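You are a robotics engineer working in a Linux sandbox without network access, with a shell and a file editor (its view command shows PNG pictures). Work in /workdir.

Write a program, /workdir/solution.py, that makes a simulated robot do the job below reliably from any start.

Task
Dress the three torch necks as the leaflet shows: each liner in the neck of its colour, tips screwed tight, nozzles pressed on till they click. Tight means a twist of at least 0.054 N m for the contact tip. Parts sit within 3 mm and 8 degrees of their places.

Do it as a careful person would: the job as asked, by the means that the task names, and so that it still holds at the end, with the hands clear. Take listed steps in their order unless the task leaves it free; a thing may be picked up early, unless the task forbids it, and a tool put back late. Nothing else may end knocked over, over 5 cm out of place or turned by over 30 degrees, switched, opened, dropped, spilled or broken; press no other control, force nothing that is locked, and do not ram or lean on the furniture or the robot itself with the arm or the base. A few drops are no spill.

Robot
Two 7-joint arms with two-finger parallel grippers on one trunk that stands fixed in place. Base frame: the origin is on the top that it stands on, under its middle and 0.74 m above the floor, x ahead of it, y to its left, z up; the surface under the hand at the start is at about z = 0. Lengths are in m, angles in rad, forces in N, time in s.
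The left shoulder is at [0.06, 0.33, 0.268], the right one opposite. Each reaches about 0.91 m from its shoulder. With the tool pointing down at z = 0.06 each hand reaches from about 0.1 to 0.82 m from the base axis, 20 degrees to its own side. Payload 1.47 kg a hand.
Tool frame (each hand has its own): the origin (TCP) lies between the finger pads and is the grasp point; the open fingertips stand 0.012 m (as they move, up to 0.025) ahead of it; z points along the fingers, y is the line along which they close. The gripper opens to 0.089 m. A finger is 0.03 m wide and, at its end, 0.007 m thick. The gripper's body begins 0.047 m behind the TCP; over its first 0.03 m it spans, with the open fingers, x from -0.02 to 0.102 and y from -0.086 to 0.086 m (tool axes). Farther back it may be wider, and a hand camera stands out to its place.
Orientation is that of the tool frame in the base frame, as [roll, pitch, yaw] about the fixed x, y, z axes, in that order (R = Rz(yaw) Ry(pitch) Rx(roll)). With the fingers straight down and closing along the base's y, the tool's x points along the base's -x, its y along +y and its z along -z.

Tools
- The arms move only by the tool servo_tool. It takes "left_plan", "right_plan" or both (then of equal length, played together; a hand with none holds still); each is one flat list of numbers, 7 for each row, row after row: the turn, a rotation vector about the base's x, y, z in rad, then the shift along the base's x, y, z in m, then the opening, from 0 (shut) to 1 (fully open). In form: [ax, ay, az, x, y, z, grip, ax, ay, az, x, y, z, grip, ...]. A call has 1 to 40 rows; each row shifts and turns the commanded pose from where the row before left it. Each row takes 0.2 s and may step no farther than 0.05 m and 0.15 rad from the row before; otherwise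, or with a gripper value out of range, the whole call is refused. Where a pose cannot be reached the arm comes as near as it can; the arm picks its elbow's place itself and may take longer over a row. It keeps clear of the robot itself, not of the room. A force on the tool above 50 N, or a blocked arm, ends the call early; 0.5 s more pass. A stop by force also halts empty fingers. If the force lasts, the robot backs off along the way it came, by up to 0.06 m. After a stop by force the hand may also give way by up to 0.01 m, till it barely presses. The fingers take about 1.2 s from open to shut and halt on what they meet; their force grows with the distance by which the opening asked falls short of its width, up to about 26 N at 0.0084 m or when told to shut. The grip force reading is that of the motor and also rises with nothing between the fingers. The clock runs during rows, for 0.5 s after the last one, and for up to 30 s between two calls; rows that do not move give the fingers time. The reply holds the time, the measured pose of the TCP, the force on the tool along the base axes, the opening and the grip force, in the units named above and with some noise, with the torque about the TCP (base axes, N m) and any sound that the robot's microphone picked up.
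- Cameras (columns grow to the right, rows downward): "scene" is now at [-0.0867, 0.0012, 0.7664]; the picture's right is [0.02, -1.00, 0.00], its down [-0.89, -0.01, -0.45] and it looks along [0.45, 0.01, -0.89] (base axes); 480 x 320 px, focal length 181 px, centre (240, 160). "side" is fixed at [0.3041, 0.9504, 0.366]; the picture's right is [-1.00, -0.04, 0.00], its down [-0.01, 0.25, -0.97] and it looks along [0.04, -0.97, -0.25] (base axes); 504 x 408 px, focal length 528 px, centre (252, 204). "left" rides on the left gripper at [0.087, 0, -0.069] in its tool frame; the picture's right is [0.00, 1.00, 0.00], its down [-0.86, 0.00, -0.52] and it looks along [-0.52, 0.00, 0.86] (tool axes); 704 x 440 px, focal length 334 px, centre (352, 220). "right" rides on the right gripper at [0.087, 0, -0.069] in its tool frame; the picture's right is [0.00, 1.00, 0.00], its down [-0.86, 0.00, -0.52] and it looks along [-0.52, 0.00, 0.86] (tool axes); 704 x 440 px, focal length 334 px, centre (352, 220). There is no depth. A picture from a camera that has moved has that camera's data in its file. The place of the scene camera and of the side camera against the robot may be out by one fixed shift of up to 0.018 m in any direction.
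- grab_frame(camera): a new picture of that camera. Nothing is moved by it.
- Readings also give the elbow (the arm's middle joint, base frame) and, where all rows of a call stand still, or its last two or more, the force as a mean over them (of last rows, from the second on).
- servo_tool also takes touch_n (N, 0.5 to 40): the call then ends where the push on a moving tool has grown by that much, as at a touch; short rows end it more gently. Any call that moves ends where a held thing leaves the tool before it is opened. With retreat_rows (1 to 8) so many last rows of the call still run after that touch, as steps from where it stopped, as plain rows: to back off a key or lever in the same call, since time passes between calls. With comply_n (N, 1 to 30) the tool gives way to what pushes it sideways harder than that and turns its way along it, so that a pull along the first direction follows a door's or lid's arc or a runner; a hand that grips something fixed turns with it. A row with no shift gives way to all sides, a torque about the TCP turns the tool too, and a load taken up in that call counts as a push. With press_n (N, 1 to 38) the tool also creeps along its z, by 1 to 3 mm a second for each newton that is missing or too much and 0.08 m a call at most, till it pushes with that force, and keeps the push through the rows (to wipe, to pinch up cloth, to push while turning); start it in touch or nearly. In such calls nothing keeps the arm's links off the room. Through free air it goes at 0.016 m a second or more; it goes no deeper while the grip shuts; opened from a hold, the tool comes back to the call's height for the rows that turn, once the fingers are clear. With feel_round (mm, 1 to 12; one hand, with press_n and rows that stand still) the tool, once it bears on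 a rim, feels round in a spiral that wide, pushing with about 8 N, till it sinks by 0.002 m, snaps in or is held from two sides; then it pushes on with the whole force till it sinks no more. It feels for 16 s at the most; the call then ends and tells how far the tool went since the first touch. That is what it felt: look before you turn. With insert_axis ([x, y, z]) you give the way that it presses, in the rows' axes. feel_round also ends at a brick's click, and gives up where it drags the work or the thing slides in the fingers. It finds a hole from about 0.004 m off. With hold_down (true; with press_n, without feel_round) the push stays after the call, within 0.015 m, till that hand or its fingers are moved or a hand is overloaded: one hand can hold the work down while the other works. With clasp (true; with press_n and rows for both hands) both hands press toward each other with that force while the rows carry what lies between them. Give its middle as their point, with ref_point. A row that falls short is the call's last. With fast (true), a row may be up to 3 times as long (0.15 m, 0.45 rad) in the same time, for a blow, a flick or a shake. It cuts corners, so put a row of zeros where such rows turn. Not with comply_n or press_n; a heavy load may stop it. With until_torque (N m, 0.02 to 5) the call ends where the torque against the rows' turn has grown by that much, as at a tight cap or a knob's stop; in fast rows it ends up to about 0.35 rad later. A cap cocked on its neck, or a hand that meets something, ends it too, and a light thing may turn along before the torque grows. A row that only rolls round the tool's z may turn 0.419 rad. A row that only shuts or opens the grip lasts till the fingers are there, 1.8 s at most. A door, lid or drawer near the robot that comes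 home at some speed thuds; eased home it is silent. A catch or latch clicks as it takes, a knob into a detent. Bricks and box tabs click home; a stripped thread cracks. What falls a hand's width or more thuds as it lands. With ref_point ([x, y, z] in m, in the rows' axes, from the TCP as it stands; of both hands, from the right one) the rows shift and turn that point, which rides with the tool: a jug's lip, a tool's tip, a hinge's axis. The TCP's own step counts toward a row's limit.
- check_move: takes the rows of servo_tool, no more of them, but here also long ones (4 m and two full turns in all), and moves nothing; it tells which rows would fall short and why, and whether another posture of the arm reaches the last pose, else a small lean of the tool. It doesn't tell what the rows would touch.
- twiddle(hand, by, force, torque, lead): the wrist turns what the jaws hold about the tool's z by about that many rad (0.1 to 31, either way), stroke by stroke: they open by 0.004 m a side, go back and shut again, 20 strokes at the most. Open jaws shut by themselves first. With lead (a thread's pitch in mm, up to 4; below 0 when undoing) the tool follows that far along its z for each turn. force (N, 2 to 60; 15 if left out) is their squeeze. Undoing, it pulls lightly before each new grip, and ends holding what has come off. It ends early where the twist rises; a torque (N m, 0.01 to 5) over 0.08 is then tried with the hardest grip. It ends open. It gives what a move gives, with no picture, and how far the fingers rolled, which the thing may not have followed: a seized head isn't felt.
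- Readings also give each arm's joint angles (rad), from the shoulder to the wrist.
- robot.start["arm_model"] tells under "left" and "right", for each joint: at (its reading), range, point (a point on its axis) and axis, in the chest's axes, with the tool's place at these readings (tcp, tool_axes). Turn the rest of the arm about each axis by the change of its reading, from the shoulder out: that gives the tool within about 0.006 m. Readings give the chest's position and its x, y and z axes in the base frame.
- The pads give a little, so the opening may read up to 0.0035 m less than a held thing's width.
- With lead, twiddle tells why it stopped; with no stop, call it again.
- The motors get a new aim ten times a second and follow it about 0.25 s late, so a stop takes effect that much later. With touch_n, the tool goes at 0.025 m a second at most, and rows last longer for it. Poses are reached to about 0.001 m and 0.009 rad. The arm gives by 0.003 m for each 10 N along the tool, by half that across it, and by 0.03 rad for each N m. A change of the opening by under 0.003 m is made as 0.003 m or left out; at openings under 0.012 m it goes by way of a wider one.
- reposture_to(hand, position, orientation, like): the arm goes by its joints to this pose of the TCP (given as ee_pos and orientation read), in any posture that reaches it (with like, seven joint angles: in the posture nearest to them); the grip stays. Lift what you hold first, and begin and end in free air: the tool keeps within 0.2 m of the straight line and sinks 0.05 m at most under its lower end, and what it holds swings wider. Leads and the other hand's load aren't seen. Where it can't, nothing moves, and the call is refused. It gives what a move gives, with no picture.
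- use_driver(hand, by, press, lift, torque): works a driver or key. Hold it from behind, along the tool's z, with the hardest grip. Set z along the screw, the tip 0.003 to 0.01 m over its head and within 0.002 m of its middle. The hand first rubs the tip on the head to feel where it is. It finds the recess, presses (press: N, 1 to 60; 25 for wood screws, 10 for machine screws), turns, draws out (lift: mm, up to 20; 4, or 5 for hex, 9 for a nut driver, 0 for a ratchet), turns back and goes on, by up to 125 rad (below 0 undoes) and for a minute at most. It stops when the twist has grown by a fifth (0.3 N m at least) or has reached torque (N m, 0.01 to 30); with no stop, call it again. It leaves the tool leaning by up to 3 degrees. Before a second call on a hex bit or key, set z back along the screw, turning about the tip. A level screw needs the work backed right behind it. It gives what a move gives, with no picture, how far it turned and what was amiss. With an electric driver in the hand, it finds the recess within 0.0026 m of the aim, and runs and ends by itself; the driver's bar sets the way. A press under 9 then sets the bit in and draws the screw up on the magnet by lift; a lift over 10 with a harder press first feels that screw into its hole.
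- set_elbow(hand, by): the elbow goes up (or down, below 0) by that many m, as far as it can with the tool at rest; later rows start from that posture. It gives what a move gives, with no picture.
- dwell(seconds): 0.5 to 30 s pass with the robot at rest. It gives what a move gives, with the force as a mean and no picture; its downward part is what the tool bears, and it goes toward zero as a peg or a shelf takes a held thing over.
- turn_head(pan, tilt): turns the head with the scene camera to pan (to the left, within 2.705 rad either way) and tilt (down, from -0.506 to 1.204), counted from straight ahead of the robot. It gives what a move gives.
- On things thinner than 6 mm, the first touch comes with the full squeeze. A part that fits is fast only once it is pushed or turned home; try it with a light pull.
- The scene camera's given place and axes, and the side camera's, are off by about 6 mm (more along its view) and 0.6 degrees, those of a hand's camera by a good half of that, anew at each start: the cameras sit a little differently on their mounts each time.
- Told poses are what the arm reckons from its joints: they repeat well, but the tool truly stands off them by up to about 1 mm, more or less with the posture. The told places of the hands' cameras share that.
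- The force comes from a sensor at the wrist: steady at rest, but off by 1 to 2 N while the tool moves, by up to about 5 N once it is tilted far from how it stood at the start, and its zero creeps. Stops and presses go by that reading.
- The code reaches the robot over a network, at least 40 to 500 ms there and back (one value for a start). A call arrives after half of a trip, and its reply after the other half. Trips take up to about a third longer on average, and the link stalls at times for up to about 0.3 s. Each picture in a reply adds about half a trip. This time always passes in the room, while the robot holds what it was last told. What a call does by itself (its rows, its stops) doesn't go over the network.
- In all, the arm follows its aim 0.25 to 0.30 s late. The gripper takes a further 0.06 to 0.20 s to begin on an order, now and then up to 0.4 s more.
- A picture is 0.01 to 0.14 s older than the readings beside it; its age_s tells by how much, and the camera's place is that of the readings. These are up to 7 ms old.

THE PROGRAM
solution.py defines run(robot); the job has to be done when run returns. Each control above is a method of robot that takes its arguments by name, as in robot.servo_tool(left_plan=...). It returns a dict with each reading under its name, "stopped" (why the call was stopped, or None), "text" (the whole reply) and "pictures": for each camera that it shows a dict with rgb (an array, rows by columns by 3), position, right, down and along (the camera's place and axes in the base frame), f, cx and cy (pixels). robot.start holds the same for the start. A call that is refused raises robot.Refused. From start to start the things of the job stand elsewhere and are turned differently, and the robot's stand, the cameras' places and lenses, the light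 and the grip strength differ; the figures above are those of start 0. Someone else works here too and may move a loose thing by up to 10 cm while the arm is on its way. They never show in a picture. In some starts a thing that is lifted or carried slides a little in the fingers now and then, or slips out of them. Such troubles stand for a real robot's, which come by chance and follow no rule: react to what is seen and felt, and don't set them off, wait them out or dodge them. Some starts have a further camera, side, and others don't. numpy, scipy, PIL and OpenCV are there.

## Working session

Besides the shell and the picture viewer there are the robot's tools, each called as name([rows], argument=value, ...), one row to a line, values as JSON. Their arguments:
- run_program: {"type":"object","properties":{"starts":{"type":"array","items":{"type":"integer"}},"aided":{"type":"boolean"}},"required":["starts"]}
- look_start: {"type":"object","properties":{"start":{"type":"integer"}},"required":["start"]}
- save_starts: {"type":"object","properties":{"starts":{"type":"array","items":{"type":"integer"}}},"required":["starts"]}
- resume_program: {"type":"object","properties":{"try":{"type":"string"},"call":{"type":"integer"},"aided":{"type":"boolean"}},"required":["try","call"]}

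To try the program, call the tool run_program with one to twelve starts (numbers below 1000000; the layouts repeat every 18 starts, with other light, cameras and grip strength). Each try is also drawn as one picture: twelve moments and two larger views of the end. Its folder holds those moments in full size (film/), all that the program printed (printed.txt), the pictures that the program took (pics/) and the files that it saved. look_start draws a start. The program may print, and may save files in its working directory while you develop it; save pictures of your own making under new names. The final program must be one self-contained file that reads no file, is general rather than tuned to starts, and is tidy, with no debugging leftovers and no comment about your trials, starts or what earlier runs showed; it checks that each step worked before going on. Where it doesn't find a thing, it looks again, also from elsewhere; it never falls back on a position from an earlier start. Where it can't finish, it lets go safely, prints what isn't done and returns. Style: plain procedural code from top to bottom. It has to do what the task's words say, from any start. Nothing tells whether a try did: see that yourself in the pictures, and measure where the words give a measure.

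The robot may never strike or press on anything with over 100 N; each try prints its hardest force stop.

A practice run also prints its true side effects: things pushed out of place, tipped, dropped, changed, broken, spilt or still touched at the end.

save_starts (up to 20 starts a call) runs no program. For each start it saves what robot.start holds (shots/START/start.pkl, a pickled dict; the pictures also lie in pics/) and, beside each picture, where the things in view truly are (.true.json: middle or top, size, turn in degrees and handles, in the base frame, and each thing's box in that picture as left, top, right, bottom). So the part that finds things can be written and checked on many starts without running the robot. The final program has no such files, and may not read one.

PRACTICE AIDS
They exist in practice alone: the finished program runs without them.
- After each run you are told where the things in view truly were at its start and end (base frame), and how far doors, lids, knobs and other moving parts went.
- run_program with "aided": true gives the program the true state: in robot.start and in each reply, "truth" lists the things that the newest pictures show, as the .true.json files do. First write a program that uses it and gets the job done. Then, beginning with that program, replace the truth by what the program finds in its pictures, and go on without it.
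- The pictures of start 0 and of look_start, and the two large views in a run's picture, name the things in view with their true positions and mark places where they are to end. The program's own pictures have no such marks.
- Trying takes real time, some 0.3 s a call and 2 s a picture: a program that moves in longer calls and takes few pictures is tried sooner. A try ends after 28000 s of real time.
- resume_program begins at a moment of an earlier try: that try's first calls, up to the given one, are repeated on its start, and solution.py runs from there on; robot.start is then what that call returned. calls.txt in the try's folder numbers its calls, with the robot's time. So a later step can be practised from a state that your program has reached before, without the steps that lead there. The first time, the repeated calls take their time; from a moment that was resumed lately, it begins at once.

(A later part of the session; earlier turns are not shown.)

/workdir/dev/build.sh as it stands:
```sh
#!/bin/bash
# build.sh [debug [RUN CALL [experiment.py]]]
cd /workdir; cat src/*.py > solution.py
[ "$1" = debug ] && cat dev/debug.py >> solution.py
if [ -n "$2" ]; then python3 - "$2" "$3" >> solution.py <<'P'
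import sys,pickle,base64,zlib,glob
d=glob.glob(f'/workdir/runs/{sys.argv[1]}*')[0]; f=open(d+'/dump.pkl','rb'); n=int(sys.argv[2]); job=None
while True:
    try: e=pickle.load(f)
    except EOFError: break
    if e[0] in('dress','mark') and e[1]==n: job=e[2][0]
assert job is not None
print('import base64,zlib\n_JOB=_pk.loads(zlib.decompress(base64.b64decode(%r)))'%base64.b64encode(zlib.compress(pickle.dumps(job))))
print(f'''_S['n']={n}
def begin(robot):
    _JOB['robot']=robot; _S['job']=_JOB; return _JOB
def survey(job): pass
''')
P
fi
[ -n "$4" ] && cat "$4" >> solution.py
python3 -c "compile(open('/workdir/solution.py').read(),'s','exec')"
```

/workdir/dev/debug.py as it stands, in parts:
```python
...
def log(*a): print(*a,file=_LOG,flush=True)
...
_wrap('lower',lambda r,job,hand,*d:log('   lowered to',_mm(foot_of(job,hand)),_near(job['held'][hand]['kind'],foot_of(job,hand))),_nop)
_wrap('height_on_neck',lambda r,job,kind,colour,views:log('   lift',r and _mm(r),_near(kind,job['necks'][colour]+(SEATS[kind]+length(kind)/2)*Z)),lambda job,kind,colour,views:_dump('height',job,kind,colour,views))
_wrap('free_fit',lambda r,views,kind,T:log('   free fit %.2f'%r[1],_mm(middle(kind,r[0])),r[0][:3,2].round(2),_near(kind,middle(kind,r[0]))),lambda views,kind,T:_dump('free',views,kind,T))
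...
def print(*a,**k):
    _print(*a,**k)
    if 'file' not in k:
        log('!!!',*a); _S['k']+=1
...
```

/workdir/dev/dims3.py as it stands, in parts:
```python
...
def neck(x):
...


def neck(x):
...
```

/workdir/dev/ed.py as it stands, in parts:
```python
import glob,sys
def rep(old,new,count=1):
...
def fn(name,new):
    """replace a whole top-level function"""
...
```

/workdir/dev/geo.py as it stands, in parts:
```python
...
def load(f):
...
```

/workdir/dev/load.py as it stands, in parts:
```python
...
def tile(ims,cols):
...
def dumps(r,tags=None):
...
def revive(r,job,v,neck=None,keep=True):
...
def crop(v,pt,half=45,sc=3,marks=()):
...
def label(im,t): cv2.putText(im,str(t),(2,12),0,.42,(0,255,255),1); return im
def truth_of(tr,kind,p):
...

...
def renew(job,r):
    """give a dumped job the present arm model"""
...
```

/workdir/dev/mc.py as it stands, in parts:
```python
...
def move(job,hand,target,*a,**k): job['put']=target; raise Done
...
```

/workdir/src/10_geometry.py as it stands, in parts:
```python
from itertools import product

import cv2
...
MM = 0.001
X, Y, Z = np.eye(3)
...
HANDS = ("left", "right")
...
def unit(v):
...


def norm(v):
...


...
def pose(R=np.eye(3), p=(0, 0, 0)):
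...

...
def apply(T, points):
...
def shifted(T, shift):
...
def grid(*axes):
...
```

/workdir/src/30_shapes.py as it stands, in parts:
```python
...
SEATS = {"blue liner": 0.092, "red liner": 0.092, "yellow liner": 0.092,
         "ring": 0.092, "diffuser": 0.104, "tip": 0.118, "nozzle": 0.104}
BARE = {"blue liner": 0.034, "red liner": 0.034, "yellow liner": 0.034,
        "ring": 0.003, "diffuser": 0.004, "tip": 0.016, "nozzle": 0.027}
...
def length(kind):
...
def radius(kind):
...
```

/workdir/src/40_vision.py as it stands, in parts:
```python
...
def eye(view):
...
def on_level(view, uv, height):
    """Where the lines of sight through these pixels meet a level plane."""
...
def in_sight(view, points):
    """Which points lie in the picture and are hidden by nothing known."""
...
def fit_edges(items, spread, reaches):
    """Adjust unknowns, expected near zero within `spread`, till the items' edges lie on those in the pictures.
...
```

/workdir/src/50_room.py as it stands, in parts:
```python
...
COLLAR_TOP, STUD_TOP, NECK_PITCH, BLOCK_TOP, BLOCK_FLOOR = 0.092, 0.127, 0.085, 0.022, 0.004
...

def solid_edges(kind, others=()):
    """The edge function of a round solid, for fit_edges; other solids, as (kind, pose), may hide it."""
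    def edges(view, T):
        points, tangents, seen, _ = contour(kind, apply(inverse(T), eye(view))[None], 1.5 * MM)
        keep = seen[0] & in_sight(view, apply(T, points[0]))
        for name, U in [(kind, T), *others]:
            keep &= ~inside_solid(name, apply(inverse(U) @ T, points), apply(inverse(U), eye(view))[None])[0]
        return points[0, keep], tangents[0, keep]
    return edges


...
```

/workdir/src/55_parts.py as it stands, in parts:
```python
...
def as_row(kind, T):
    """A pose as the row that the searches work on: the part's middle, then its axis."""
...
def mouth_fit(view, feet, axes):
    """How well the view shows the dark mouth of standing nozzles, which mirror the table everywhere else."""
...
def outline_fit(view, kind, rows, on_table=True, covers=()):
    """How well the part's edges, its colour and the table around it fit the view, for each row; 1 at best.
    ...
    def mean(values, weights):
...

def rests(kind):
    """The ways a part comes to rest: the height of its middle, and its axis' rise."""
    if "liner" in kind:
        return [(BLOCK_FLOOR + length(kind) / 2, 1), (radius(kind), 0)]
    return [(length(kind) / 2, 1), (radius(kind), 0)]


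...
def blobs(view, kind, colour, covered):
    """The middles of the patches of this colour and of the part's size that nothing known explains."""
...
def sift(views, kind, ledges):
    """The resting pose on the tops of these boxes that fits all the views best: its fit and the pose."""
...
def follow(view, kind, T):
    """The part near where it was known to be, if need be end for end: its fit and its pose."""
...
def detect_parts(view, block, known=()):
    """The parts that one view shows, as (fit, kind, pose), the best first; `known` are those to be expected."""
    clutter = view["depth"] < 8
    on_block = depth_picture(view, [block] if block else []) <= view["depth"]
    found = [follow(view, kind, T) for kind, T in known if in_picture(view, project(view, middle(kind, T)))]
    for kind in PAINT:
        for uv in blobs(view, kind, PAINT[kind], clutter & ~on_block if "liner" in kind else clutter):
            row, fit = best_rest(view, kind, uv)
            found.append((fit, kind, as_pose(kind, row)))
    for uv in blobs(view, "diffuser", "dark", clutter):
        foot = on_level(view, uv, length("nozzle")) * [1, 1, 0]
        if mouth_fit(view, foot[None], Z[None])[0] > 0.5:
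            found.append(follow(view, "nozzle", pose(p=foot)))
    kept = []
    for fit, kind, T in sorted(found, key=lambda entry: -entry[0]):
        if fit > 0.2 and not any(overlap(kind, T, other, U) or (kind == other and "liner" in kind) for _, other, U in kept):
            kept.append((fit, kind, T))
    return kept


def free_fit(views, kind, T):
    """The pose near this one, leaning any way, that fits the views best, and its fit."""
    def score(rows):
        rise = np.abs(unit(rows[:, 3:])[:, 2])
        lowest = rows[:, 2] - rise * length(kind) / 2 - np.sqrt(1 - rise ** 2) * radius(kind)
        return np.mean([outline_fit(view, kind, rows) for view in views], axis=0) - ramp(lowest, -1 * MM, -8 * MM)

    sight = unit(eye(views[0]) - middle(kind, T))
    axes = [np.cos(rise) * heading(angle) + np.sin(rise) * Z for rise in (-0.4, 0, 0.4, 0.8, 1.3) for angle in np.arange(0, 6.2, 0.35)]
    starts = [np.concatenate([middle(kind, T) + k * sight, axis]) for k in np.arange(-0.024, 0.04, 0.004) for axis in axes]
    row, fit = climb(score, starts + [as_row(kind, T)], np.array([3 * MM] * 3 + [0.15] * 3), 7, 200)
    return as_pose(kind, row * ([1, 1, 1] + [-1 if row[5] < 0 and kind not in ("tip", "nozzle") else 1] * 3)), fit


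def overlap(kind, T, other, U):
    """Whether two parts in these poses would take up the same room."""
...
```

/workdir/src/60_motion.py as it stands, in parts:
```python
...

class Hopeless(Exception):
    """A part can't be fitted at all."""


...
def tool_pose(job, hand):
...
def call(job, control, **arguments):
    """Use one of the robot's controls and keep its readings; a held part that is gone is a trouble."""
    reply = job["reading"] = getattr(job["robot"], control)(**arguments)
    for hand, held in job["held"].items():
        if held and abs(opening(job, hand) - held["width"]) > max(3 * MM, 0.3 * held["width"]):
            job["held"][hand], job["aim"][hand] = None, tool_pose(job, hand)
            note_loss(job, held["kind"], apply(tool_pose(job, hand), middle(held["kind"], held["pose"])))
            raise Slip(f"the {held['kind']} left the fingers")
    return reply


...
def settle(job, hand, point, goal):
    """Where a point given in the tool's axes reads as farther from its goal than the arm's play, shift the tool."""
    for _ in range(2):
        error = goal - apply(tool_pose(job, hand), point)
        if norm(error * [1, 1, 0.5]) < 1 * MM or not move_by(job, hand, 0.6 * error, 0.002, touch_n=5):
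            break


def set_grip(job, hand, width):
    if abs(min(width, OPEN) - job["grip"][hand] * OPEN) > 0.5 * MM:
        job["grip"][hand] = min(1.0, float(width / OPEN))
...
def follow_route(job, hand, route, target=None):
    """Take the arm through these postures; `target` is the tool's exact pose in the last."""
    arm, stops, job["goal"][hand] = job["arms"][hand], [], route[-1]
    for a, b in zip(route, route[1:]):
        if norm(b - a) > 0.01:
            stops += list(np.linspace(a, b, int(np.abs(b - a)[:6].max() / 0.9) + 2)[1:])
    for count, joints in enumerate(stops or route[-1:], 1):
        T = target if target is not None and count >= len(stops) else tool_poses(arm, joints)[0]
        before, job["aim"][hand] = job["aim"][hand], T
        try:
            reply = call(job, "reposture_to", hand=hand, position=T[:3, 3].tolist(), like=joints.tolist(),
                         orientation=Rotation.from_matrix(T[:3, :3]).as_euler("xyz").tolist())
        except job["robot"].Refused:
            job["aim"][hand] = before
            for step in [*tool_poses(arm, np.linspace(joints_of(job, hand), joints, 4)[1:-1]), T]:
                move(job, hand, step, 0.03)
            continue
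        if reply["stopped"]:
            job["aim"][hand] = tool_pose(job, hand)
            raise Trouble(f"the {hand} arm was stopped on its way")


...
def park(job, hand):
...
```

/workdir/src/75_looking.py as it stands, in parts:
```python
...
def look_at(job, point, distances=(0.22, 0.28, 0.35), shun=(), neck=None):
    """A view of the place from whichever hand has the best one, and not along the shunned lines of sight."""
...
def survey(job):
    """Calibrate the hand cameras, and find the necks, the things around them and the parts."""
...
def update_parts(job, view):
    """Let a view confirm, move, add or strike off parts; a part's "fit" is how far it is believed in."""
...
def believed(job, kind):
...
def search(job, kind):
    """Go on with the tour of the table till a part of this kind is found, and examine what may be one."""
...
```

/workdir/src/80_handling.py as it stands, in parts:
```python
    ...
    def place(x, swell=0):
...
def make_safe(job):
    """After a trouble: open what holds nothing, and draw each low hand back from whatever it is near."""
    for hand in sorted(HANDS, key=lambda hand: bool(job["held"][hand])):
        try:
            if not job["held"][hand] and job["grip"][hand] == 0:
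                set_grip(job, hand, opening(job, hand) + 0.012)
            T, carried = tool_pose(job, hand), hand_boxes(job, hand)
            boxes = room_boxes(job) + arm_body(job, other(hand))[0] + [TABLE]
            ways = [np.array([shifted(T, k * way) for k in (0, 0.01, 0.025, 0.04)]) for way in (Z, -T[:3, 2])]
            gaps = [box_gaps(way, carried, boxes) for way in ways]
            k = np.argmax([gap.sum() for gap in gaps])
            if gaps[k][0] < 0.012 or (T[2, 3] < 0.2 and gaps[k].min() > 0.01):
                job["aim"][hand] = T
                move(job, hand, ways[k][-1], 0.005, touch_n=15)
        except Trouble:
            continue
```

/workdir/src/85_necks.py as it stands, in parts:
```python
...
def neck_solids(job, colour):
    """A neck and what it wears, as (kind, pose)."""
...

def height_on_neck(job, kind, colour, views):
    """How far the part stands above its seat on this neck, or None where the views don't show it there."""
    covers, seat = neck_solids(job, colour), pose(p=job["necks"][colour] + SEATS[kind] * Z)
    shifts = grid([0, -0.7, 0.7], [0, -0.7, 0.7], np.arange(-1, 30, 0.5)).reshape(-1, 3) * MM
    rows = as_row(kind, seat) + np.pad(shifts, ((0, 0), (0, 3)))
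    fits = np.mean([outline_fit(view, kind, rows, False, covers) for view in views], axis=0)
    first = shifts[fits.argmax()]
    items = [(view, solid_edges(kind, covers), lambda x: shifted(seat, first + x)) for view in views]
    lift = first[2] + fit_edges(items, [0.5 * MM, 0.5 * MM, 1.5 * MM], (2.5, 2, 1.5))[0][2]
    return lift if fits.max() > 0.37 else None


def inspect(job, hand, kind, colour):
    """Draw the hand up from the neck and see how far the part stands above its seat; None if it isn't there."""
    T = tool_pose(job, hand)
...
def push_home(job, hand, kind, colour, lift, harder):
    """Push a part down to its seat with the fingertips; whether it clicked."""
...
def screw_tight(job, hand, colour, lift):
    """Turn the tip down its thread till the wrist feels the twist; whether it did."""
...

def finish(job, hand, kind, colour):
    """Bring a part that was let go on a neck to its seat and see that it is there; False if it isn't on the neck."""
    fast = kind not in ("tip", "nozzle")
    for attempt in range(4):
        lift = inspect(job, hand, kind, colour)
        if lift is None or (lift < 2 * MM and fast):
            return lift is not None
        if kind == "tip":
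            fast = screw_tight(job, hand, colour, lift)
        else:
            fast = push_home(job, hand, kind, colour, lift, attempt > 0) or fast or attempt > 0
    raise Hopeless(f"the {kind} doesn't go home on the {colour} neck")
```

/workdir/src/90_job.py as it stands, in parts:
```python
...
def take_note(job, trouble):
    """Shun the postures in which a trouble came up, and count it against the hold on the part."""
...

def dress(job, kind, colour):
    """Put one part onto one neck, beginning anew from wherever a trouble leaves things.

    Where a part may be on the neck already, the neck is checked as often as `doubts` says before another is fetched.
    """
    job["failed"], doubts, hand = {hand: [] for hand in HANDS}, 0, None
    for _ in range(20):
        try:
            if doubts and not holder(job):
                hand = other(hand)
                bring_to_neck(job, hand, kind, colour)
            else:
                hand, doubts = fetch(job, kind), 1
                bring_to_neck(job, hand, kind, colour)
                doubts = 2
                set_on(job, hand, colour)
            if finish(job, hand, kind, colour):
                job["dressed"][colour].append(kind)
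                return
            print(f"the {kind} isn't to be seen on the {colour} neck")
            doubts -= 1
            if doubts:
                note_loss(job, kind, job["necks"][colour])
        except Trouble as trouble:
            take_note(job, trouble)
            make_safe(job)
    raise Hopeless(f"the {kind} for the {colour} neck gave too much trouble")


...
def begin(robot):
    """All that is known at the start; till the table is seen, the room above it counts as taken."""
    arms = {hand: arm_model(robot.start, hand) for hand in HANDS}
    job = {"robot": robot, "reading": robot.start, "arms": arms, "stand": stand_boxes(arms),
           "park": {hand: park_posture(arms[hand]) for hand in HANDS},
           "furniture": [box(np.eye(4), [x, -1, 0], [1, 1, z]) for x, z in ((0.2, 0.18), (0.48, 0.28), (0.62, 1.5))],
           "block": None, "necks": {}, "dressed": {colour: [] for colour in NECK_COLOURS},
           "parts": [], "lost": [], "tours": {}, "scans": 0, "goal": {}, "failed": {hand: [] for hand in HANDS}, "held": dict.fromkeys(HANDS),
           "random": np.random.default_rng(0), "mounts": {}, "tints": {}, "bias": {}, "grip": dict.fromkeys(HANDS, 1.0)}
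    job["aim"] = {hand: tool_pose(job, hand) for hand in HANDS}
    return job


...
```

```bash
cd /workdir; cat > /tmp/e.py <<'E'
exec(open('/workdir/dev/ed.py').read())
rep('''    for uv in blobs(view, "diffuser", "dark", clutter):
        foot = on_level(view, uv, length("nozzle")) * [1, 1, 0]
        if mouth_fit(view, foot[None], Z[None])[0] > 0.5:
            found.append(follow(view, "nozzle", pose(p=foot)))
''','')
rep('''def free_fit(views''','''def standing_nozzles(view):
    """The dark spots that may be the mouths of standing nozzles, as (fit, kind, pose)."""
    feet = [on_level(view, uv, length("nozzle")) * [1, 1, 0] for uv in blobs(view, "diffuser", "dark", view["depth"] < 8)]
    return [follow(view, "nozzle", pose(p=foot)) for foot in feet if mouth_fit(view, foot[None], Z[None])[0] > 0.5]


def free_fit(views''')
fn('rests','''
def rests(kind):
    """The ways a part usually comes to rest: the height of its middle, and its axis' rise."""
    standing = (length(kind) / 2 + BLOCK_FLOOR * ("liner" in kind), 1)
    return [standing] * (kind != "nozzle") + [(radius(kind), 0)]
''')
fn('scan','''
def suspect(job, fit, kind, T):
    """Note a part that is yet to be confirmed, unless one is known in that place."""
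    if not any(part["kind"] == kind and overlap(kind, T, kind, part["pose"]) for part in job["parts"]):
        job["parts"].append({"kind": kind, "pose": T, "fit": 0.35, "seen": fit, "detail": fit / 0.4})


def scan(job, kind, spot, count, ledges):
    """Look at a place from several sides, till a part of this kind shows."""
    views = []
    while len(views) < count and not believed(job, kind):
        shun = [unit(eye(view) - spot) for view in views] or [unit(job["random"].normal(size=3) + Z)]
        views.append(look_at(job, spot, (0.3, 0.36, 0.24), shun))
        update_parts(job, views[-1])
        for fit, _, T in standing_nozzles(views[-1]) if kind == "nozzle" else []:
            if fit > 0.45:
                suspect(job, fit, kind, T)
    if ledges and len(views) == count:
        fit, T = sift(views, kind, ledges)
        if fit > 0.3:
            job["parts"].append({"kind": kind, "pose": T, "fit": 0.4, "seen": fit, "detail": fit / 0.3})
''')
E
python3 /tmp/e.py; grep -n -B30 -A40 '!!!' runs/019_start19/log.txt | cut -c1-260 | head -120
```

```text
338-pick diffuser
339-   plan diffuser [ 320. -118.] ('fit', 'left', 2.9, 'tilt 24')
340-   plan diffuser [127. 198.] ('fit', 'right', 1.7, 'tilt 12')
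341-  250 repos l 451.1 [115.9   9.8 121.4] F [0.3, -0.4, 0.2] Tz 0.0 w 0.0316  e [ 0.4  0.2 -0.1] [-3. -5.  1.]  
342-  251 repos l 452.7 [204.7 131.1 228.8] F [0.0, -1.0, 0.3] Tz -0.03 w 0.0316  e [ 1.5 -0.4  0.6] [-6.  3.  0.]  
343-  252 repos l 454.4 [180.7 283.6 312.8] F [-0.1, -0.9, 0.6] Tz -0.04 w 0.0316  e [ 0.5 -0.2 -0.1] [-1.  1. -1.]  
344-  253 repos l 457.0 [262.4 380.8 325.8] F [0.1, -0.3, 0.2] Tz -0.01 w 0.0316  e [-0.1 -0.1 -0.1] [-1. -2. -4.]  
345-  254 repos l 459.0 [239.4 562.6 335.2] F [0.3, -0.1, -0.5] Tz -0.01 w 0.0316  e [-0.1  0.6  0. ] [-2. -1.  3.]  
346-  255 repos l 461.6 [ 50.1 710.  340. ] F [0.4, -0.4, -0.3] Tz 0.0 w 0.0316  e [1.2 0.2 0. ] [-3.  4. -3.]  
347-  256 servo r 463.4 [333.1  39.4 219.6] F [0.5, -0.1, -0.1] Tz -0.01 w 0.0344  e [ 0.  -0.2 -0.3] [-0. -5.  3.]  
348-  257 repos r 465.2 [215.2 149.5 126.3] F [0.6, -0.2, 0.2] Tz -0.01 w 0.0344  e [-0.2 -0.4 -0.2] [-2.  3. -1.]  
349-  258 repos r 466.9 [136.9 191.   83.9] F [0.6, 0.0, 0.4] Tz 0.03 w 0.0344  e [ 0.5 -0.8 -0.3] [-1.  5.  3.]  
350-  259 pic right
351-   part diffuser [127.5 197.2   7. ] yaw 0 rise 1.00 seen 0.87 fit 0.99 | truth d=[ 0.5 -0.2 -0. ] tilt 0 yaw -66.0 z [0.0, 0.014]
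352-   plan diffuser [128. 197.] ('fit', 'right', 1.4, 'tilt 12')
353-  260 servo r 472.8 [136.1 191.6  74.7] F [0.7, 0.0, 0.2] Tz 0.04 w 0.0344  e [ 0.5 -0.7  0.3] [1. 4. 2.]  
354-  262 servo r 475.7 [127.5 196.5  30.4] F [0.8, 0.0, 0.3] Tz 0.05 w 0.0344 {'touch_n': 5} e [-0.1 -0.7  0. ] [1. 4. 4.]  
355-  263 servo r 477.3 [127.4 196.2  30.1] F [0.6, -0.2, 0.3] Tz 0.04 w 0.0196  e [-0.2 -1.  -0.3] [1. 4. 4.]  
356-  264 servo r 479.8 [137.6 190.7  83.6] F [0.6, 0.0, 0.1] Tz 0.03 w 0.0196  e [ 0.2 -0.5 -0.6] [1. 4. 4.]  
357-bring_to_neck right diffuser red
358-  265 repos r 482.9 [197.8  60.3 187.1] F [0.6, -0.1, 0.1] Tz 0.02 w 0.0196  e [ 0.2 -0.6 -0.4] [ 1.  2. -2.]  
359-  266 repos r 485.6 [238.2 -99.9 240.2] F [0.6, -0.1, 0.2] Tz 0.01 w 0.0196  e [-0.1 -0.   0.2] [ 1. -1.  3.]  
360-  267 repos r 486.7 [237.8 -99.7 192.3] F [0.5, 0.0, 0.4] Tz 0.02 w 0.0196  e [-0.5  0.2  0.2] [ 1. -1.  3.]  
361-  268 repos l 493.6 [409.8 533.4 385.8] F [0.5, -0.6, -0.9] Tz 0.0 w 0.0316  e [-0.5  1.   0.1] [-2.  2.  5.]  
362-  269 repos l 495.4 [481.2 162.  510.4] F [-0.5, -1.5, 0.4] Tz 0.08 w 0.0316  e [-0.9  0.1  0.1] [ 1.  0. -3.]  
363-  270 repos l 498.1 [277.5 -83.8 670.3] F [-2.3, -3.8, 2.9] Tz -0.07 w 0.0316  e [0.5 0.9 0.1] [5. 2. 1.]  
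364-  271 reposture_to REFUSED it found no way there; nothing moved
365-  272 servo l 499.7 [ 273.1 -124.7  604.7] F [-1.9, -2.9, 2.7] Tz -0.11 w 0.0316  e [0.4 0.1 0.3] [-1. -1.  4.]  
366-  273 servo l 501.9 [ 272.9 -150.2  529. ] F [-1.4, -2.1, 2.3] Tz -0.13 w 0.0316  e [-0.5  0.3  0.9] [-4.  3.  0.]  
367-  274 servo l 503.1 [ 277.3 -156.5  487.1] F [-1.4, -1.9, 2.3] Tz -0.13 w 0.0316  e [-3.2  5.1 40.1] [-57.  94.  79.] [0.66 0.24 0.01 1.47 1.25 1.82 1.02] ['left hand out of reach, approached as far as the arm can: row 2 (row 2: the arm would meet the othe
368:!!! the left arm fell short; trying again
369-make_safe
370-  275 servo r 505.5 [231.3 -94.6 231.3] F [0.5, -0.2, 0.1] Tz 0.01 w 0.0196 {'touch_n': 15} e [-0.2 -0.2  0.2] [ 2. -1.  0.]  
371-bring_to_neck right diffuser red
372-  276 repos l 507.9 [395.8 112.7 405.1] F [0.2, 0.1, -0.2] Tz -0.01 w 0.0316  e [-0.5  0.6  0.6] [-3.  0.  2.]  
373-  277 repos l 510.5 [356.6 402.9 352.2] F [0.7, -0.5, -0.5] Tz 0.03 w 0.0316  e [0.4 0.  0.1] [ 0. -3. -4.]  
374-  278 repos l 513.0 [241.6 561.2 323.8] F [-0.1, -2.2, 0.8] Tz 0.1 w 0.0316  e [-0.1  0.5  0.5] [-0. -1. -3.]  
375-  279 repos l 514.6 [132.9 640.4 351.4] F [0.1, -0.9, 0.6] Tz -0.01 w 0.0316  e [-0.2  0.6  0.6] [-2. -2.  4.]  
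376-  280 repos l 516.2 [ 49.  710.5 340.7] F [0.6, 0.1, -0.6] Tz 0.0 w 0.0316  e [0.1 0.7 0.7] [ 0. -4. -0.]  
377-  281 repos r 518.4 [238.7 -99.7 191.8] F [0.5, 0.0, 0.2] Tz 0.0 w 0.0196  e [ 0.1 -0.  -0.3] [ 6. -1.  1.]  
378-  282 repos l 521.6 [335.8 583.6 281.4] F [0.5, -0.3, -0.5] Tz -0.02 w 0.0316  e [-0.6  1.   0.8] [ 3.  0. -1.]  
379-  283 repos l 523.4 [437.  298.7 239.9] F [0.4, -0.3, -0.2] Tz -0.04 w 0.0316  e [-0.9  0.4  0.3] [ 5.  4. -0.]  
380-  284 repos l 525.1 [316.   37.  208.5] F [-0.6, -0.7, 0.7] Tz 0.02 w 0.0316  e [-1.7  0.2  0.2] [ 7.  0. -2.]  
381-  285 servo l 527.7 [317.8  36.5 208.5] F [-0.3, -0.5, 0.4] Tz 0.0 w 0.0888  e [ 0.1 -0.3  0.2] [-1. -1.  1.]  
382-set_on right red
383-  286 pic left
384-  287 pic right
385-   gauge fit 0.51 in tool [ 6.8  0.  28. ] [-0.228  0.001 -0.974] moved [ 0.9  0.  -1.5] foot [237.2 -99.3 162.2] [ 0.003 -0.014  1.   ] bias {'l': array([-0.9,  0.8, -0.9]), 'r': array([-1.3, -0.5, -0.9])} | truth d=[ 0.7  0.4 -0.2] tilt 0 yaw 60.0 z [0.1
386-  289 servo r 530.6 [ 239.4 -100.   176. ] F [0.5, -0.1, 0.0] Tz 0.0 w 0.0196 {'touch_n': 5} e [-0.5 -0.1 -0.7] [ 4. -5.  4.]  
387-  290 pic left
388-  291 pic right
389-   gauge fit 0.52 in tool [ 7.2  0.  28.8] [-0.262 -0.001 -0.965] moved [ 0.4 -0.   0.8] foot [ 238.5 -100.3  145.9] [-0.002 -0.038  0.999] bias {'l': array([-1.1,  0.6, -0.3]), 'r': array([-1.1, -0.8, -0.4])} | truth d=[1.6 0.5 0.1] tilt 1 yaw 60.0 z [0.1
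390-  293 servo r 532.9 [238.4 -98.8 177. ] F [0.5, -0.2, 0.0] Tz 0.01 w 0.0196 {'touch_n': 5} e [-1.2 -0.1 -0.1] [-2. -2.  1.]  
391-  294 servo r 534.0 [239.9 -98.8 177.2] F [0.4, -0.2, -0.1] Tz 0.01 w 0.0196 {'touch_n': 5} e [-0.4 -0.2  0. ] [ 0. -2.  1.]  
392-  295 servo r 540.4 [239.6 -98.4 135.5] F [0.3, -0.2, 0.0] Tz 0.01 w 0.0196 {'touch_n': 3} e [-0.7  0.2 -0.6] [ 0. -2.  3.]  
393-   lowered to [238.6 -99.8 105.4] | truth d=[ 1.4 -0.2  6.6] tilt 3 yaw 60.0 z [0.105, 0.12]
394-  296 servo r 541.5 [239.6 -98.4 135.5] F [0.4, -0.2, 0.2] Tz 0.01 w 0.0316  e [-0.7  0.2 -0.6] [ 0. -2.  3.]  
395-finish right diffuser red
396-  297 servo r 543.1 [239.7 -98.6 177.4] F [0.5, -0.1, 0.0] Tz 0.0 w 0.0316  e [-0.6  0.  -1.2] [ 0. -2.  3.]  
397-  298 pic left
398-  299 pic right
399-   lift 0.0 | truth d=[1.4 0.1 0. ] tilt 0 yaw 59.0 z [0.104, 0.118]
400-===== diffuser yellow after call 299 cpu 90 wall 624
401-pick diffuser
402-   plan diffuser [ 320. -118.] ('fit', 'right', 2.8, 'tilt 24')
403-  300 repos l 548.1 [438.5 297.9 239.8] F [0.2, -0.1, -0.4] Tz -0.02 w 0.0888  e [-0.1 -1.   0.2] [-1. -0. -1.]  
404-  301 repos l 549.8 [335.8 583.3 280.1] F [0.5, 0.1, -0.6] Tz -0.02 w 0.0888  e [-0.5 -0.1 -0. ] [-1.  1.  1.]  
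405-  302 repos l 552.4 [ 49.7 709.7 339.8] F [0.6, 0.0, -0.1] Tz -0.01 w 0.0888  e [ 0.8 -0.1 -0.2] [ 0. -1. -0.]  
406-  303 servo r 553.9 [239.8 -98.6 177.2] F [0.4, -0.2, 0.0] Tz 0.01 w 0.0344  e [-0.5  0.  -1.4] [ 0. -2.  3.]  
407-  304 repos r 555.2 [239.6 -99.2 189.6] F [0.4, -0.3, -0.2] Tz 0.01 w 0.0344  e [-0.3  0.  -0.4] [ 1. -1.  3.]  
408-  305 repos r 558.6 [ 343.8 -123.7  190. ] F [0.8, 0.1, 0.0] Tz 0.04 w 0.0344  e [-0.1 -0.6  0. ] [ 0. -2. -1.]  
--
688-  531 servo l 1123.3 [ 239.9 -185.1  189.1] F [0.3, -0.3, -0.8] Tz 0.0 w 0.0123 {'touch_n': 5} e [-0.1  0.3 -0.1] [-1.  0.  3.]  
689-  532 servo l 1127.5 [ 240.  -185.8  168.2] F [0.5, -0.3, -0.3] Tz 0.01 w 0.0123 {'touch_n': 3} e [ 0.  -0.4  7.8] [-1.  0.  3.]  ['stopped in row 17 (left hand): the force on the tool changed by as much as was asked; the commanded pose now l']
690-  533 servo l 1136.3 [ 240.2 -185.3  162.9] F [-0.2, -0.5, 0.3] Tz 0.02 w 0.012 {'press_n': 8, 'feel_round': 3} e [ 0.2  0.1 -5.3] [-1. 17. -6.]  ['the left tool went since the first touch: [0.0, 0.0012, -0.0051]', 'stopped in row 5 (left hand): it sank an
691-   lowered to [ 238.  -185.   120.7] | truth d=[ 2.  -0.  19.3] tilt 0 yaw 57.0 z [0.121, 0.158]
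692-  534 servo l 1138.2 [ 240.2 -185.3  162.9] F [-1.4, 3.3, 6.6] Tz 0.02 w 0.012 {'press_n': 6} e [0. 0. 0.] [-1.  1.  2.]  
693-  535 servo l 1140.0 [ 240.2 -185.2  162.8] F [0.4, -0.3, -0.8] Tz 0.01 w 0.0244  e [ 0.   0.1 -0.1] [-1.  1. -2.]  
694-finish left tip yellow
695-  536 servo l 1141.8 [ 239.7 -184.9  211.9] F [0.4, -0.3, -0.8] Tz 0.0 w 0.0244  e [-0.5  0.4 -3.4] [-2. -1. -2.]  
696-  537 pic left
697-  538 pic right
698-   lift 0.5 | truth d=[1.5 0.1 3.4] tilt 0 yaw 57.0 z [0.121, 0.158]
699-screw_tight left yellow 0.0005303195147609663
700-  539 servo l 1144.9 [ 240.4 -186.   186.1] F [0.5, -0.4, -0.5] Tz 0.0 w 0.0244 {'touch_n': 6} e [ 0.1 -0.8 -0.5] [-1.  5. -1.]  
701-  540 servo l 1146.9 [ 240.7 -185.5  159.7] F [0.4, -0.3, -0.7] Tz 0.0 w 0.0244 {'touch_n': 6} e [ 0.4 -0.3 -0.7] [-0.  6. -1.]  
702-  541 twidd l 1208.0 [ 239.9 -185.2  156.7] F [0.5, -0.2, -0.7] Tz 0.0 w 0.0193 {'torque': 0.09} e [-0.4  0.  -3.7] [   6.   -5. -355.]  ['fingers rolled: 16.057', 'strokes: 6']
703-  542 twidd l 1231.8 [ 240.  -185.1  156.8] F [0.3, -0.2, -0.6] Tz 0.01 w 0.0193 {'torque': 0.09} e [0.1 0.1 0.1] [ -12.   -7. 1344.]  ['fingers rolled: 2.321', 'strokes: 3', 'stopped: the twist at the wrist rose to the torque asked for']
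704-  543 servo l 1233.2 [ 240.  -185.   156.8] F [0.3, -0.3, -0.6] Tz 0.01 w 0.03  e [0.  0.1 0. ] [0. 0. 0.]  
705-  544 servo l 1235.0 [ 240.2 -185.1  215.5] F [0.2, -0.3, -0.6] Tz 0.0 w 0.03  e [0.2 0.  0.3] [0. 0. 0.]  
706-  545 pic left
707-  546 pic right
708-   lift 0.0 | truth d=[1.5 0.1 0.4] tilt 0 yaw 62.0 z [0.118, 0.155]
709-===== nozzle blue after call 546 cpu 143 wall 1249
710-pick nozzle
711-   plan nozzle [ 151. -303.] ('shift', 'left', 12.4, 'tilt 24')
712-   plan nozzle [ 355. -224.] ('pass', 'left', 4.0, 'tilt 8')
713-   plan nozzle [ 226. -306.] ('pass', 'left', 4.2, 'tilt 8')
714-  547 reposture_to REFUSED it found no way there; nothing moved
715-  548 servo r 1248.5 [ 383.2 -357.3  246.1] F [1.8, 0.3, 0.6] Tz 0.17 w 0.0888  e [-0.1 -0.3 -0. ] [-1. -4. -0.]  
716-  549 servo r 1250.0 [ 369.4 -458.6  258.8] F [1.5, 0.2, 0.5] Tz 0.14 w 0.0888  e [-0.2  0.2 -0. ] [ 4. -4. -2.]  
717-  550 servo r 1251.4 [ 352.1 -496.9  265.1] F [1.6, -0.2, 0.8] Tz 0.13 w 0.0888  e [27.1 56.9 -9.6] [ 61.  44. 106.] [-0.43 -0.15 -0.21  2.08  0.16  1.6   0.3 ] ['stopped in row 4 (left hand): the arm was blocked (arm near the other arm); the commanded pos
718:!!! the right arm was stopped; trying again
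719-make_safe
720-pick nozzle
721-   plan nozzle [ 151. -303.] ('shift', 'left', 12.4, 'tilt 24')
722-   plan nozzle [ 355. -224.] ('pass', 'left', 4.0, 'tilt 8')
723-   plan nozzle [ 226. -306.] ('pass', 'left', 4.2, 'tilt 8')
724-  551 reposture_to REFUSED it found no way there; nothing moved
725-  552 servo r 1262.9 [ 348.  -504.1  266.6] F [1.7, 0.3, 1.2] Tz 0.14 w 0.0888  e [25.4 48.5 -8.7] [ 46.  42. 100.] [-0.44 -0.16 -0.22  2.08  0.15  1.6   0.3 ] ['stopped in row 3 (left hand): the arm was blocked (arm near the other arm); the commanded pose
726:!!! the right arm was stopped; trying again
727-make_safe
728-pick nozzle
729-   plan nozzle [ 151. -303.] ('shift', 'left', 12.4, 'tilt 24')
730-   plan nozzle [ 355. -224.] ('pass', 'left', 4.0, 'tilt 8')
731-   plan nozzle [ 226. -306.] ('pass', 'left', 4.2, 'tilt 8')
732-  553 reposture_to REFUSED it found no way there; nothing moved
733-  554 servo r 1273.9 [ 346.9 -506.5  266.6] F [1.2, 0.1, 0.8] Tz 0.11 w 0.0888  e [ 28.5  51.3 -10. ] [ 52.  45. 105.] [-0.44 -0.16 -0.22  2.08  0.15  1.59  0.29] ['stopped in row 2 (left hand): the arm was blocked (arm near the other arm); the commanded p
734:!!! the right arm was stopped; trying again
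735-make_safe
```

```bash
cd /workdir; python3 - <<'E'
import glob,re
for d in sorted(glob.glob('runs/01[4-9]*')):
    L=open(d+'/log.txt').read().split('\n'); out=[]
    for i,l in enumerate(L):
        if l.startswith('screw_tight'):
            pre=re.search(r'lift (\S+).*d=\[(.*?)\]',L[i-1]); rolled=[];post=None
            for x in L[i+1:i+16]:
                m=re.search(r'rolled: ([-\d.]+)',x)
                if m: rolled.append(float(m.group(1)))
                m=re.search(r'lift (\S+).*d=\[(.*?)\]',x)
                if m: post=m; break
            out.append('%s/%s r%.0f %s/%s'%(pre.group(1),pre.group(2).split()[-1],sum(rolled),post and post.group(1),post and post.group(2).split()[-1]))
    if out: print(d[5:],' | '.join(out))
E
cat > /tmp/s.py <<'E'
exec(open('/workdir/dev/load.py').read())
ims=[]
for r in ('019_start19','019_start25'):
  for e in [e for e in dumps(r,('height',)) if e[2][1]=='tip'][-2:]:
    job,kind,colour,views=e[2]; job=renew(job,r); N=job['necks'][colour]
    for v in views:
        v=revive(r,job,v,colour); T=pose(p=N+SEATS['tip']*Z); pts=apply(T,solid_edges('tip',neck_solids(job,colour))(v,T)[0])
        ims.append(label(crop(v,N+.135*Z,55,3,[(pts,(0,255,0))]),v['n']))
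cv2.imwrite('/workdir/v/a.png',tile(ims,4))
E
OMP_NUM_THREADS=1 python3 /tmp/s.py
```

```text
014_start1 1.9/3.4 r19 -0.6/0.4 | 1.1/3.4 r19 -0.0/0.4 | 1.7/3.4 r19 -0.3/0.4
014_start2 -0.1/3.4 r19 -1.7/0.4 | -0.6/3.4 r19 -0.5/0.4 | 0.6/3.4 r19 0.4/0.4
014_start4 -0.2/3.4 r19 -0.0/0.4 | 0.5/3.4 r19 0.2/0.4 | -0.1/3.4 r19 0.1/0.4
014_start6 0.4/3.4 r19 0.8/0.4 | 1.3/3.4 r18 0.1/0.4 | -0.6/3.4 r18 -0.1/0.4
014_start8 -0.1/3.4 r19 -0.0/0.4 | 0.0/3.4 r19 0.3/0.4 | 1.6/3.4 r19 -0.0/0.4
016_start2 -0.0/3.4 r19 -1.2/0.4 | -1.2/3.4 r19 0.3/0.4 | 2.3/3.4 r19 -0.6/0.4
016_start6 0.4/3.4 r18 0.1/0.4 | 1.4/3.4 r19 0.1/0.4 | 3.1/3.4 r19 0.3/0.4
016_start7 0.8/3.4 r19 -0.7/0.4 | -0.1/3.4 r19 0.2/0.4 | 0.0/3.4 r18 -0.0/0.4
016_start8 -0.3/3.4 r19 -0.3/0.4 | -1.0/3.4 r18 -0.5/0.4 | 0.2/3.4 r18 0.1/0.4
019_start19 1.6/3.4 r19 -0.3/0.4 | 1.2/3.4 r19 -0.2/0.4 | 0.5/3.4 r18 0.0/0.4
019_start25 1.5/3.4 r19 0.1/0.4 | 0.3/3.4 r20 -0.3/0.4 | 2.8/3.4 r19 -0.4/0.4
019_start26 0.9/3.4 r19 -0.2/0.4 | 1.7/3.4 r18 -0.0/0.4 | 0.6/3.4 r19 0.6/0.4
019_start27 1.0/3.4 r19 -0.2/0.4 | 0.9/3.4 r19 0.0/0.4
019_start28 1.7/3.4 r19 -0.9/0.4 | 2.6/3.4 r19 -0.0/0.4 | 0.7/3.4 r19 0.7/0.4
019_start32 1.2/3.4 r19 -0.0/0.4 | 0.5/3.4 r19 0.2/0.4 | 1.7/3.4 r19 -0.1/0.4
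019_start34 1.5/3.4 r19 -0.0/0.4 | 1.3/3.4 r19 -0.4/0.4 | -0.9/3.4 r18 -0.2/0.4
019_start35 0.2/3.4 r19 -0.2/0.4 | 2.4/3.4 r19 -0.5/0.4 | 0.7/3.4 r19 -0.0/0.4
019_start38 1.9/3.4 r19 0.2/0.4 | 0.9/3.4 r19 0.0/0.4 | 2.5/3.4 r19 0.3/0.4
019_start47 1.2/3.4 r19 -0.0/0.4 | 2.3/3.4 r19 -0.6/0.4 | 1.1/3.4 r19 -0.1/0.4
019_start49 1.1/3.4 r19 0.1/0.4 | 1.9/3.4 r19 -0.3/0.4 | -0.3/3.4 r19 -0.2/0.4
019_start51 0.3/3.4 r19 0.1/0.4 | -0.4/3.4 r18 0.2/0.4 | 3.0/3.4 r19 0.1/0.4
```

View /workdir/v/a.png

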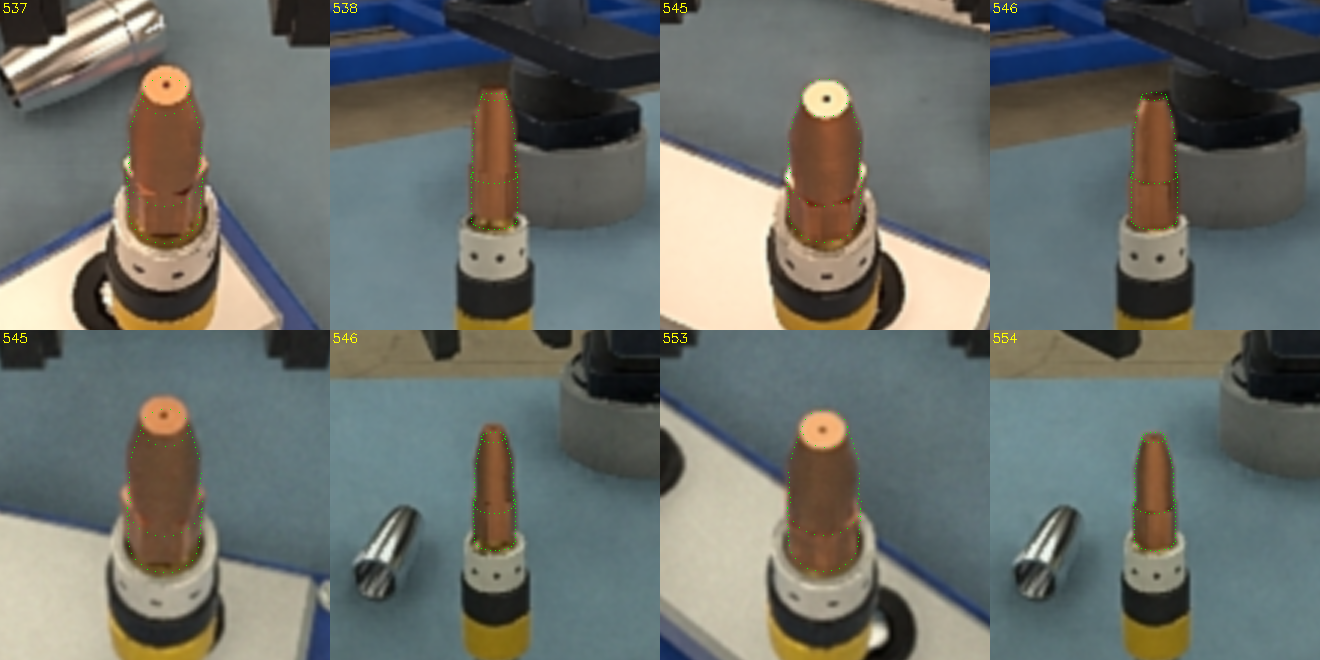

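```bash
cd /workdir; cat > /tmp/s.py <<'E'
exec(open('/workdir/dev/load.py').read())
def new_height(job, kind, colour, views, share, reaches, sp):
    covers, seat = neck_solids(job, colour), pose(p=job["necks"][colour] + SEATS[kind] * Z)
    shifts = grid([0, -0.7, 0.7], [0, -0.7, 0.7], np.arange(-1, 30, 0.5)).reshape(-1, 3) * MM
    rows = as_row(kind, seat) + np.pad(shifts, ((0, 0), (0, 3)))
    fits = np.mean([outline_fit(view, kind, rows, False, covers) for view in views], axis=0)
    first = shifts[fits.argmax()]
    def edges(view,T):
        p,t=solid_edges(kind, covers)(view,T); k=p[:,2]>share*length(kind); return p[k],t[k]
    items = [(view, edges, lambda x: shifted(seat, first + x)) for view in views]
    return first[2] + fit_edges(items, [0.5 * MM, 0.5 * MM, sp * MM], reaches)[0][2]
R={}
for d in sorted(glob.glob('/workdir/runs/019*'))+sorted(glob.glob('/workdir/runs/016*')):
  r=os.path.basename(d)
  for e in dumps(r,('height',)):
    job,kind,colour,views=e[2]
    if kind not in('tip','nozzle'): continue
    job=renew(job,r); N=job['necks'][colour]
    t=truth_of(e[3],kind,N+.135*Z)
    if not t or norm(np.array(t['centre'])-N-.135*Z)>.03: continue
    true=t['centre'][2]-SEATS[kind]-length(kind)/2
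    V=[revive(r,job,v,colour) for v in views]
    R.setdefault((kind,round(true*1e3)),[]).append([new_height(job,kind,colour,V,*a)*1e3 for a in((-1,(2.5,2,1.5),1.5),(.6,(5,3.5,2.5,1.5),3),(.9,(6,4,2.5,1.5),3),(.3,(5,3.5,2.5,1.5),3))])
for k,v in sorted(R.items()): v=np.array(v); print(k,len(v),'mean',v.mean(0).round(1),'min',v.min(0).round(1),'max',v.max(0).round(1),'sd',v.std(0).round(1))
E
OMP_NUM_THREADS=1 python3 /tmp/s.py
```

```text
('nozzle', 0) 37 mean [-0.2 -0.  -0.  -0. ] min [-1.7 -1.2 -1.9 -1.7] max [0.6 1.1 0.9 1.1] sd [0.5 0.4 0.5 0.5]
('nozzle', 1) 1 mean [-0.4  0.3  0.8 -0.3] min [-0.4  0.3  0.8 -0.3] max [-0.4  0.3  0.8 -0.3] sd [0. 0. 0. 0.]
('nozzle', 4) 1 mean [3.1 2.7 3.1 2.6] min [3.1 2.7 3.1 2.6] max [3.1 2.7 3.1 2.6] sd [0. 0. 0. 0.]
('nozzle', 5) 5 mean [4.2 4.2 4.3 4.2] min [1.8 1.8 1.8 1.7] max [5.2 5.9 5.9 6. ] sd [1.2 1.3 1.4 1.4]
('nozzle', 6) 6 mean [6.  6.2 6.4 6.4] min [5.4 4.7 5.4 5.4] max [6.7 6.9 6.9 7. ] sd [0.5 0.8 0.6 0.6]
('nozzle', 7) 4 mean [7.2 7.3 7.4 7.2] min [6.7 6.6 6.8 6.7] max [8.4 8.4 8.7 8.4] sd [0.7 0.7 0.7 0.7]
('nozzle', 8) 22 mean [7.6 7.9 7.9 7.9] min [6.6 6.7 6.5 6.7] max [8.5 8.8 8.7 8.7] sd [0.4 0.6 0.6 0.6]
('tip', 0) 47 mean [-0.1  0.2  0.1  0.1] min [-1.2 -1.3 -1.2 -1.4] max [0.7 1.8 1.8 2. ] sd [0.4 0.6 0.6 0.5]
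('tip', 3) 47 mean [1.  2.8 2.5 2.7] min [-1.2  1.2 -0.6  1.2] max [3.1 4.4 4.4 3.8] sd [1.  0.5 0.7 0.5]
```

```bash
cd /workdir; cat > /tmp/e.py <<'E'
exec(open('/workdir/dev/ed.py').read())
fn('height_on_neck','''
def height_on_neck(job, kind, colour, views):
    """How far the part stands above its seat on this neck, or None where the views don't show it there."""
    covers, seat = neck_solids(job, colour), pose(p=job["necks"][colour] + SEATS[kind] * Z)
    shifts = grid([0, -0.7, 0.7], [0, -0.7, 0.7], np.arange(-1, 30, 0.5)).reshape(-1, 3) * MM
    rows = as_row(kind, seat) + np.pad(shifts, ((0, 0), (0, 3)))
    fits = np.mean([outline_fit(view, kind, rows, False, covers) for view in views], axis=0)
    first = shifts[fits.argmax()]
    # The brass stem under a tip would pass for its foot, so only its upper edges count.
    above, reaches = (BARE[kind], (5, 3.5, 2.5, 1.5)) if kind == "tip" else (-np.inf, (2.5, 2, 1.5))
    items = [(view, solid_edges(kind, covers, above), lambda x: shifted(seat, first + x)) for view in views]
    lift = first[2] + fit_edges(items, [0.5 * MM, 0.5 * MM, 0.6 * reaches[0] * MM], reaches)[0][2]
    return lift if fits.max() > 0.37 else None
''')
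rep('''def solid_edges(kind, others=()):
    """The edge function of a round solid, for fit_edges; other solids, as (kind, pose), may hide it."""''','''def solid_edges(kind, others=(), above=-np.inf):
    """The edge function of a round solid from some height up, for fit_edges; others, as (kind, pose), may hide it."""''')
rep('''        keep = seen[0] & in_sight(view, apply(T, points[0]))''','''        keep = seen[0] & (points[0, :, 2] > above) & in_sight(view, apply(T, points[0]))''')
fn('finish','''
def finish(job, hand, kind, colour):
    """Bring a part that was let go on a neck to its seat and see that it is there; False if it isn't on the neck."""
    fast = kind not in ("tip", "nozzle")
    for attempt, play in enumerate(np.array([2, 2, 2.5, 3, 3]) * MM):
        lift = inspect(job, hand, kind, colour)
        if lift is None or (lift < play and fast):
            return lift is not None
        if kind == "tip":
            fast = screw_tight(job, hand, colour, lift)
        else:
            fast = push_home(job, hand, kind, colour, lift, attempt > 0) or fast or attempt > 0
    raise Hopeless(f"the {kind} doesn't go home on the {colour} neck")
''')
rep('''class Hopeless(Exception):''','''class Refusal(Trouble):
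    """The robot didn't take an order."""


class Hopeless(Exception):''')
rep('''    reply = job["reading"] = getattr(job["robot"], control)(**arguments)
''','''    try:
        reply = job["reading"] = getattr(job["robot"], control)(**arguments)
    except job["robot"].Refused as reason:
        job["aim"] = {hand: tool_pose(job, hand) for hand in HANDS}
        raise Refusal(str(reason)) from None
''')
rep('''        except job["robot"].Refused:
            job["aim"][hand] = before
''','''        except Refusal:
            job["aim"] = before
''')
rep('''        before, job["aim"][hand] = job["aim"][hand], T
''','''        before, job["aim"][hand] = dict(job["aim"]), T
''')
rep('''def dress(job, kind, colour):''','''def untangle(job):
    """Take the empty hands away, first the one that is the farthest over on the other's side."""
    for hand in sorted(HANDS, key=lambda hand: tool_pose(job, hand)[1, 3] * job["arms"][hand]["foot"][1]):
        with suppress(Trouble):
            if not job["held"][hand]:
                park(job, hand)


def dress(job, kind, colour):''')
rep('''        except Trouble as trouble:
            take_note(job, trouble)
            make_safe(job)
''','''        except (Trouble, ValueError) as trouble:
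            take_note(job, trouble)
            make_safe(job)
            if len(job["failed"]["left"]) > 1 and not isinstance(trouble, Slip):
                untangle(job)
''')
rep('''from itertools import product
''','''from contextlib import suppress
from itertools import product
''')
rep('''"block": None, "necks": {},''','''"block": None, "ledges": [], "necks": {},''')
rep('''    try:
        survey(job)
    except Trouble as trouble:
        print(trouble)
    for step''','''    for _ in range(2):
        try:
            survey(job)
            break
        except (Trouble, ValueError) as trouble:
            print(trouble)
            make_safe(job)
    for step''')
rep('''    for hand in sorted(HANDS, key=lambda hand: bool(job["held"][hand])):
        try:
''','''    for hand in sorted(HANDS, key=lambda hand: bool(job["held"][hand])):
        with suppress(Trouble):
''')
rep('''                move(job, hand, ways[k][-1], 0.005, touch_n=15)
        except Trouble:
            continue
''','''                move(job, hand, ways[k][-1], 0.005, touch_n=15)
''')
E
python3 /tmp/e.py; dev/build.sh debug
```

```text
(no output)
```

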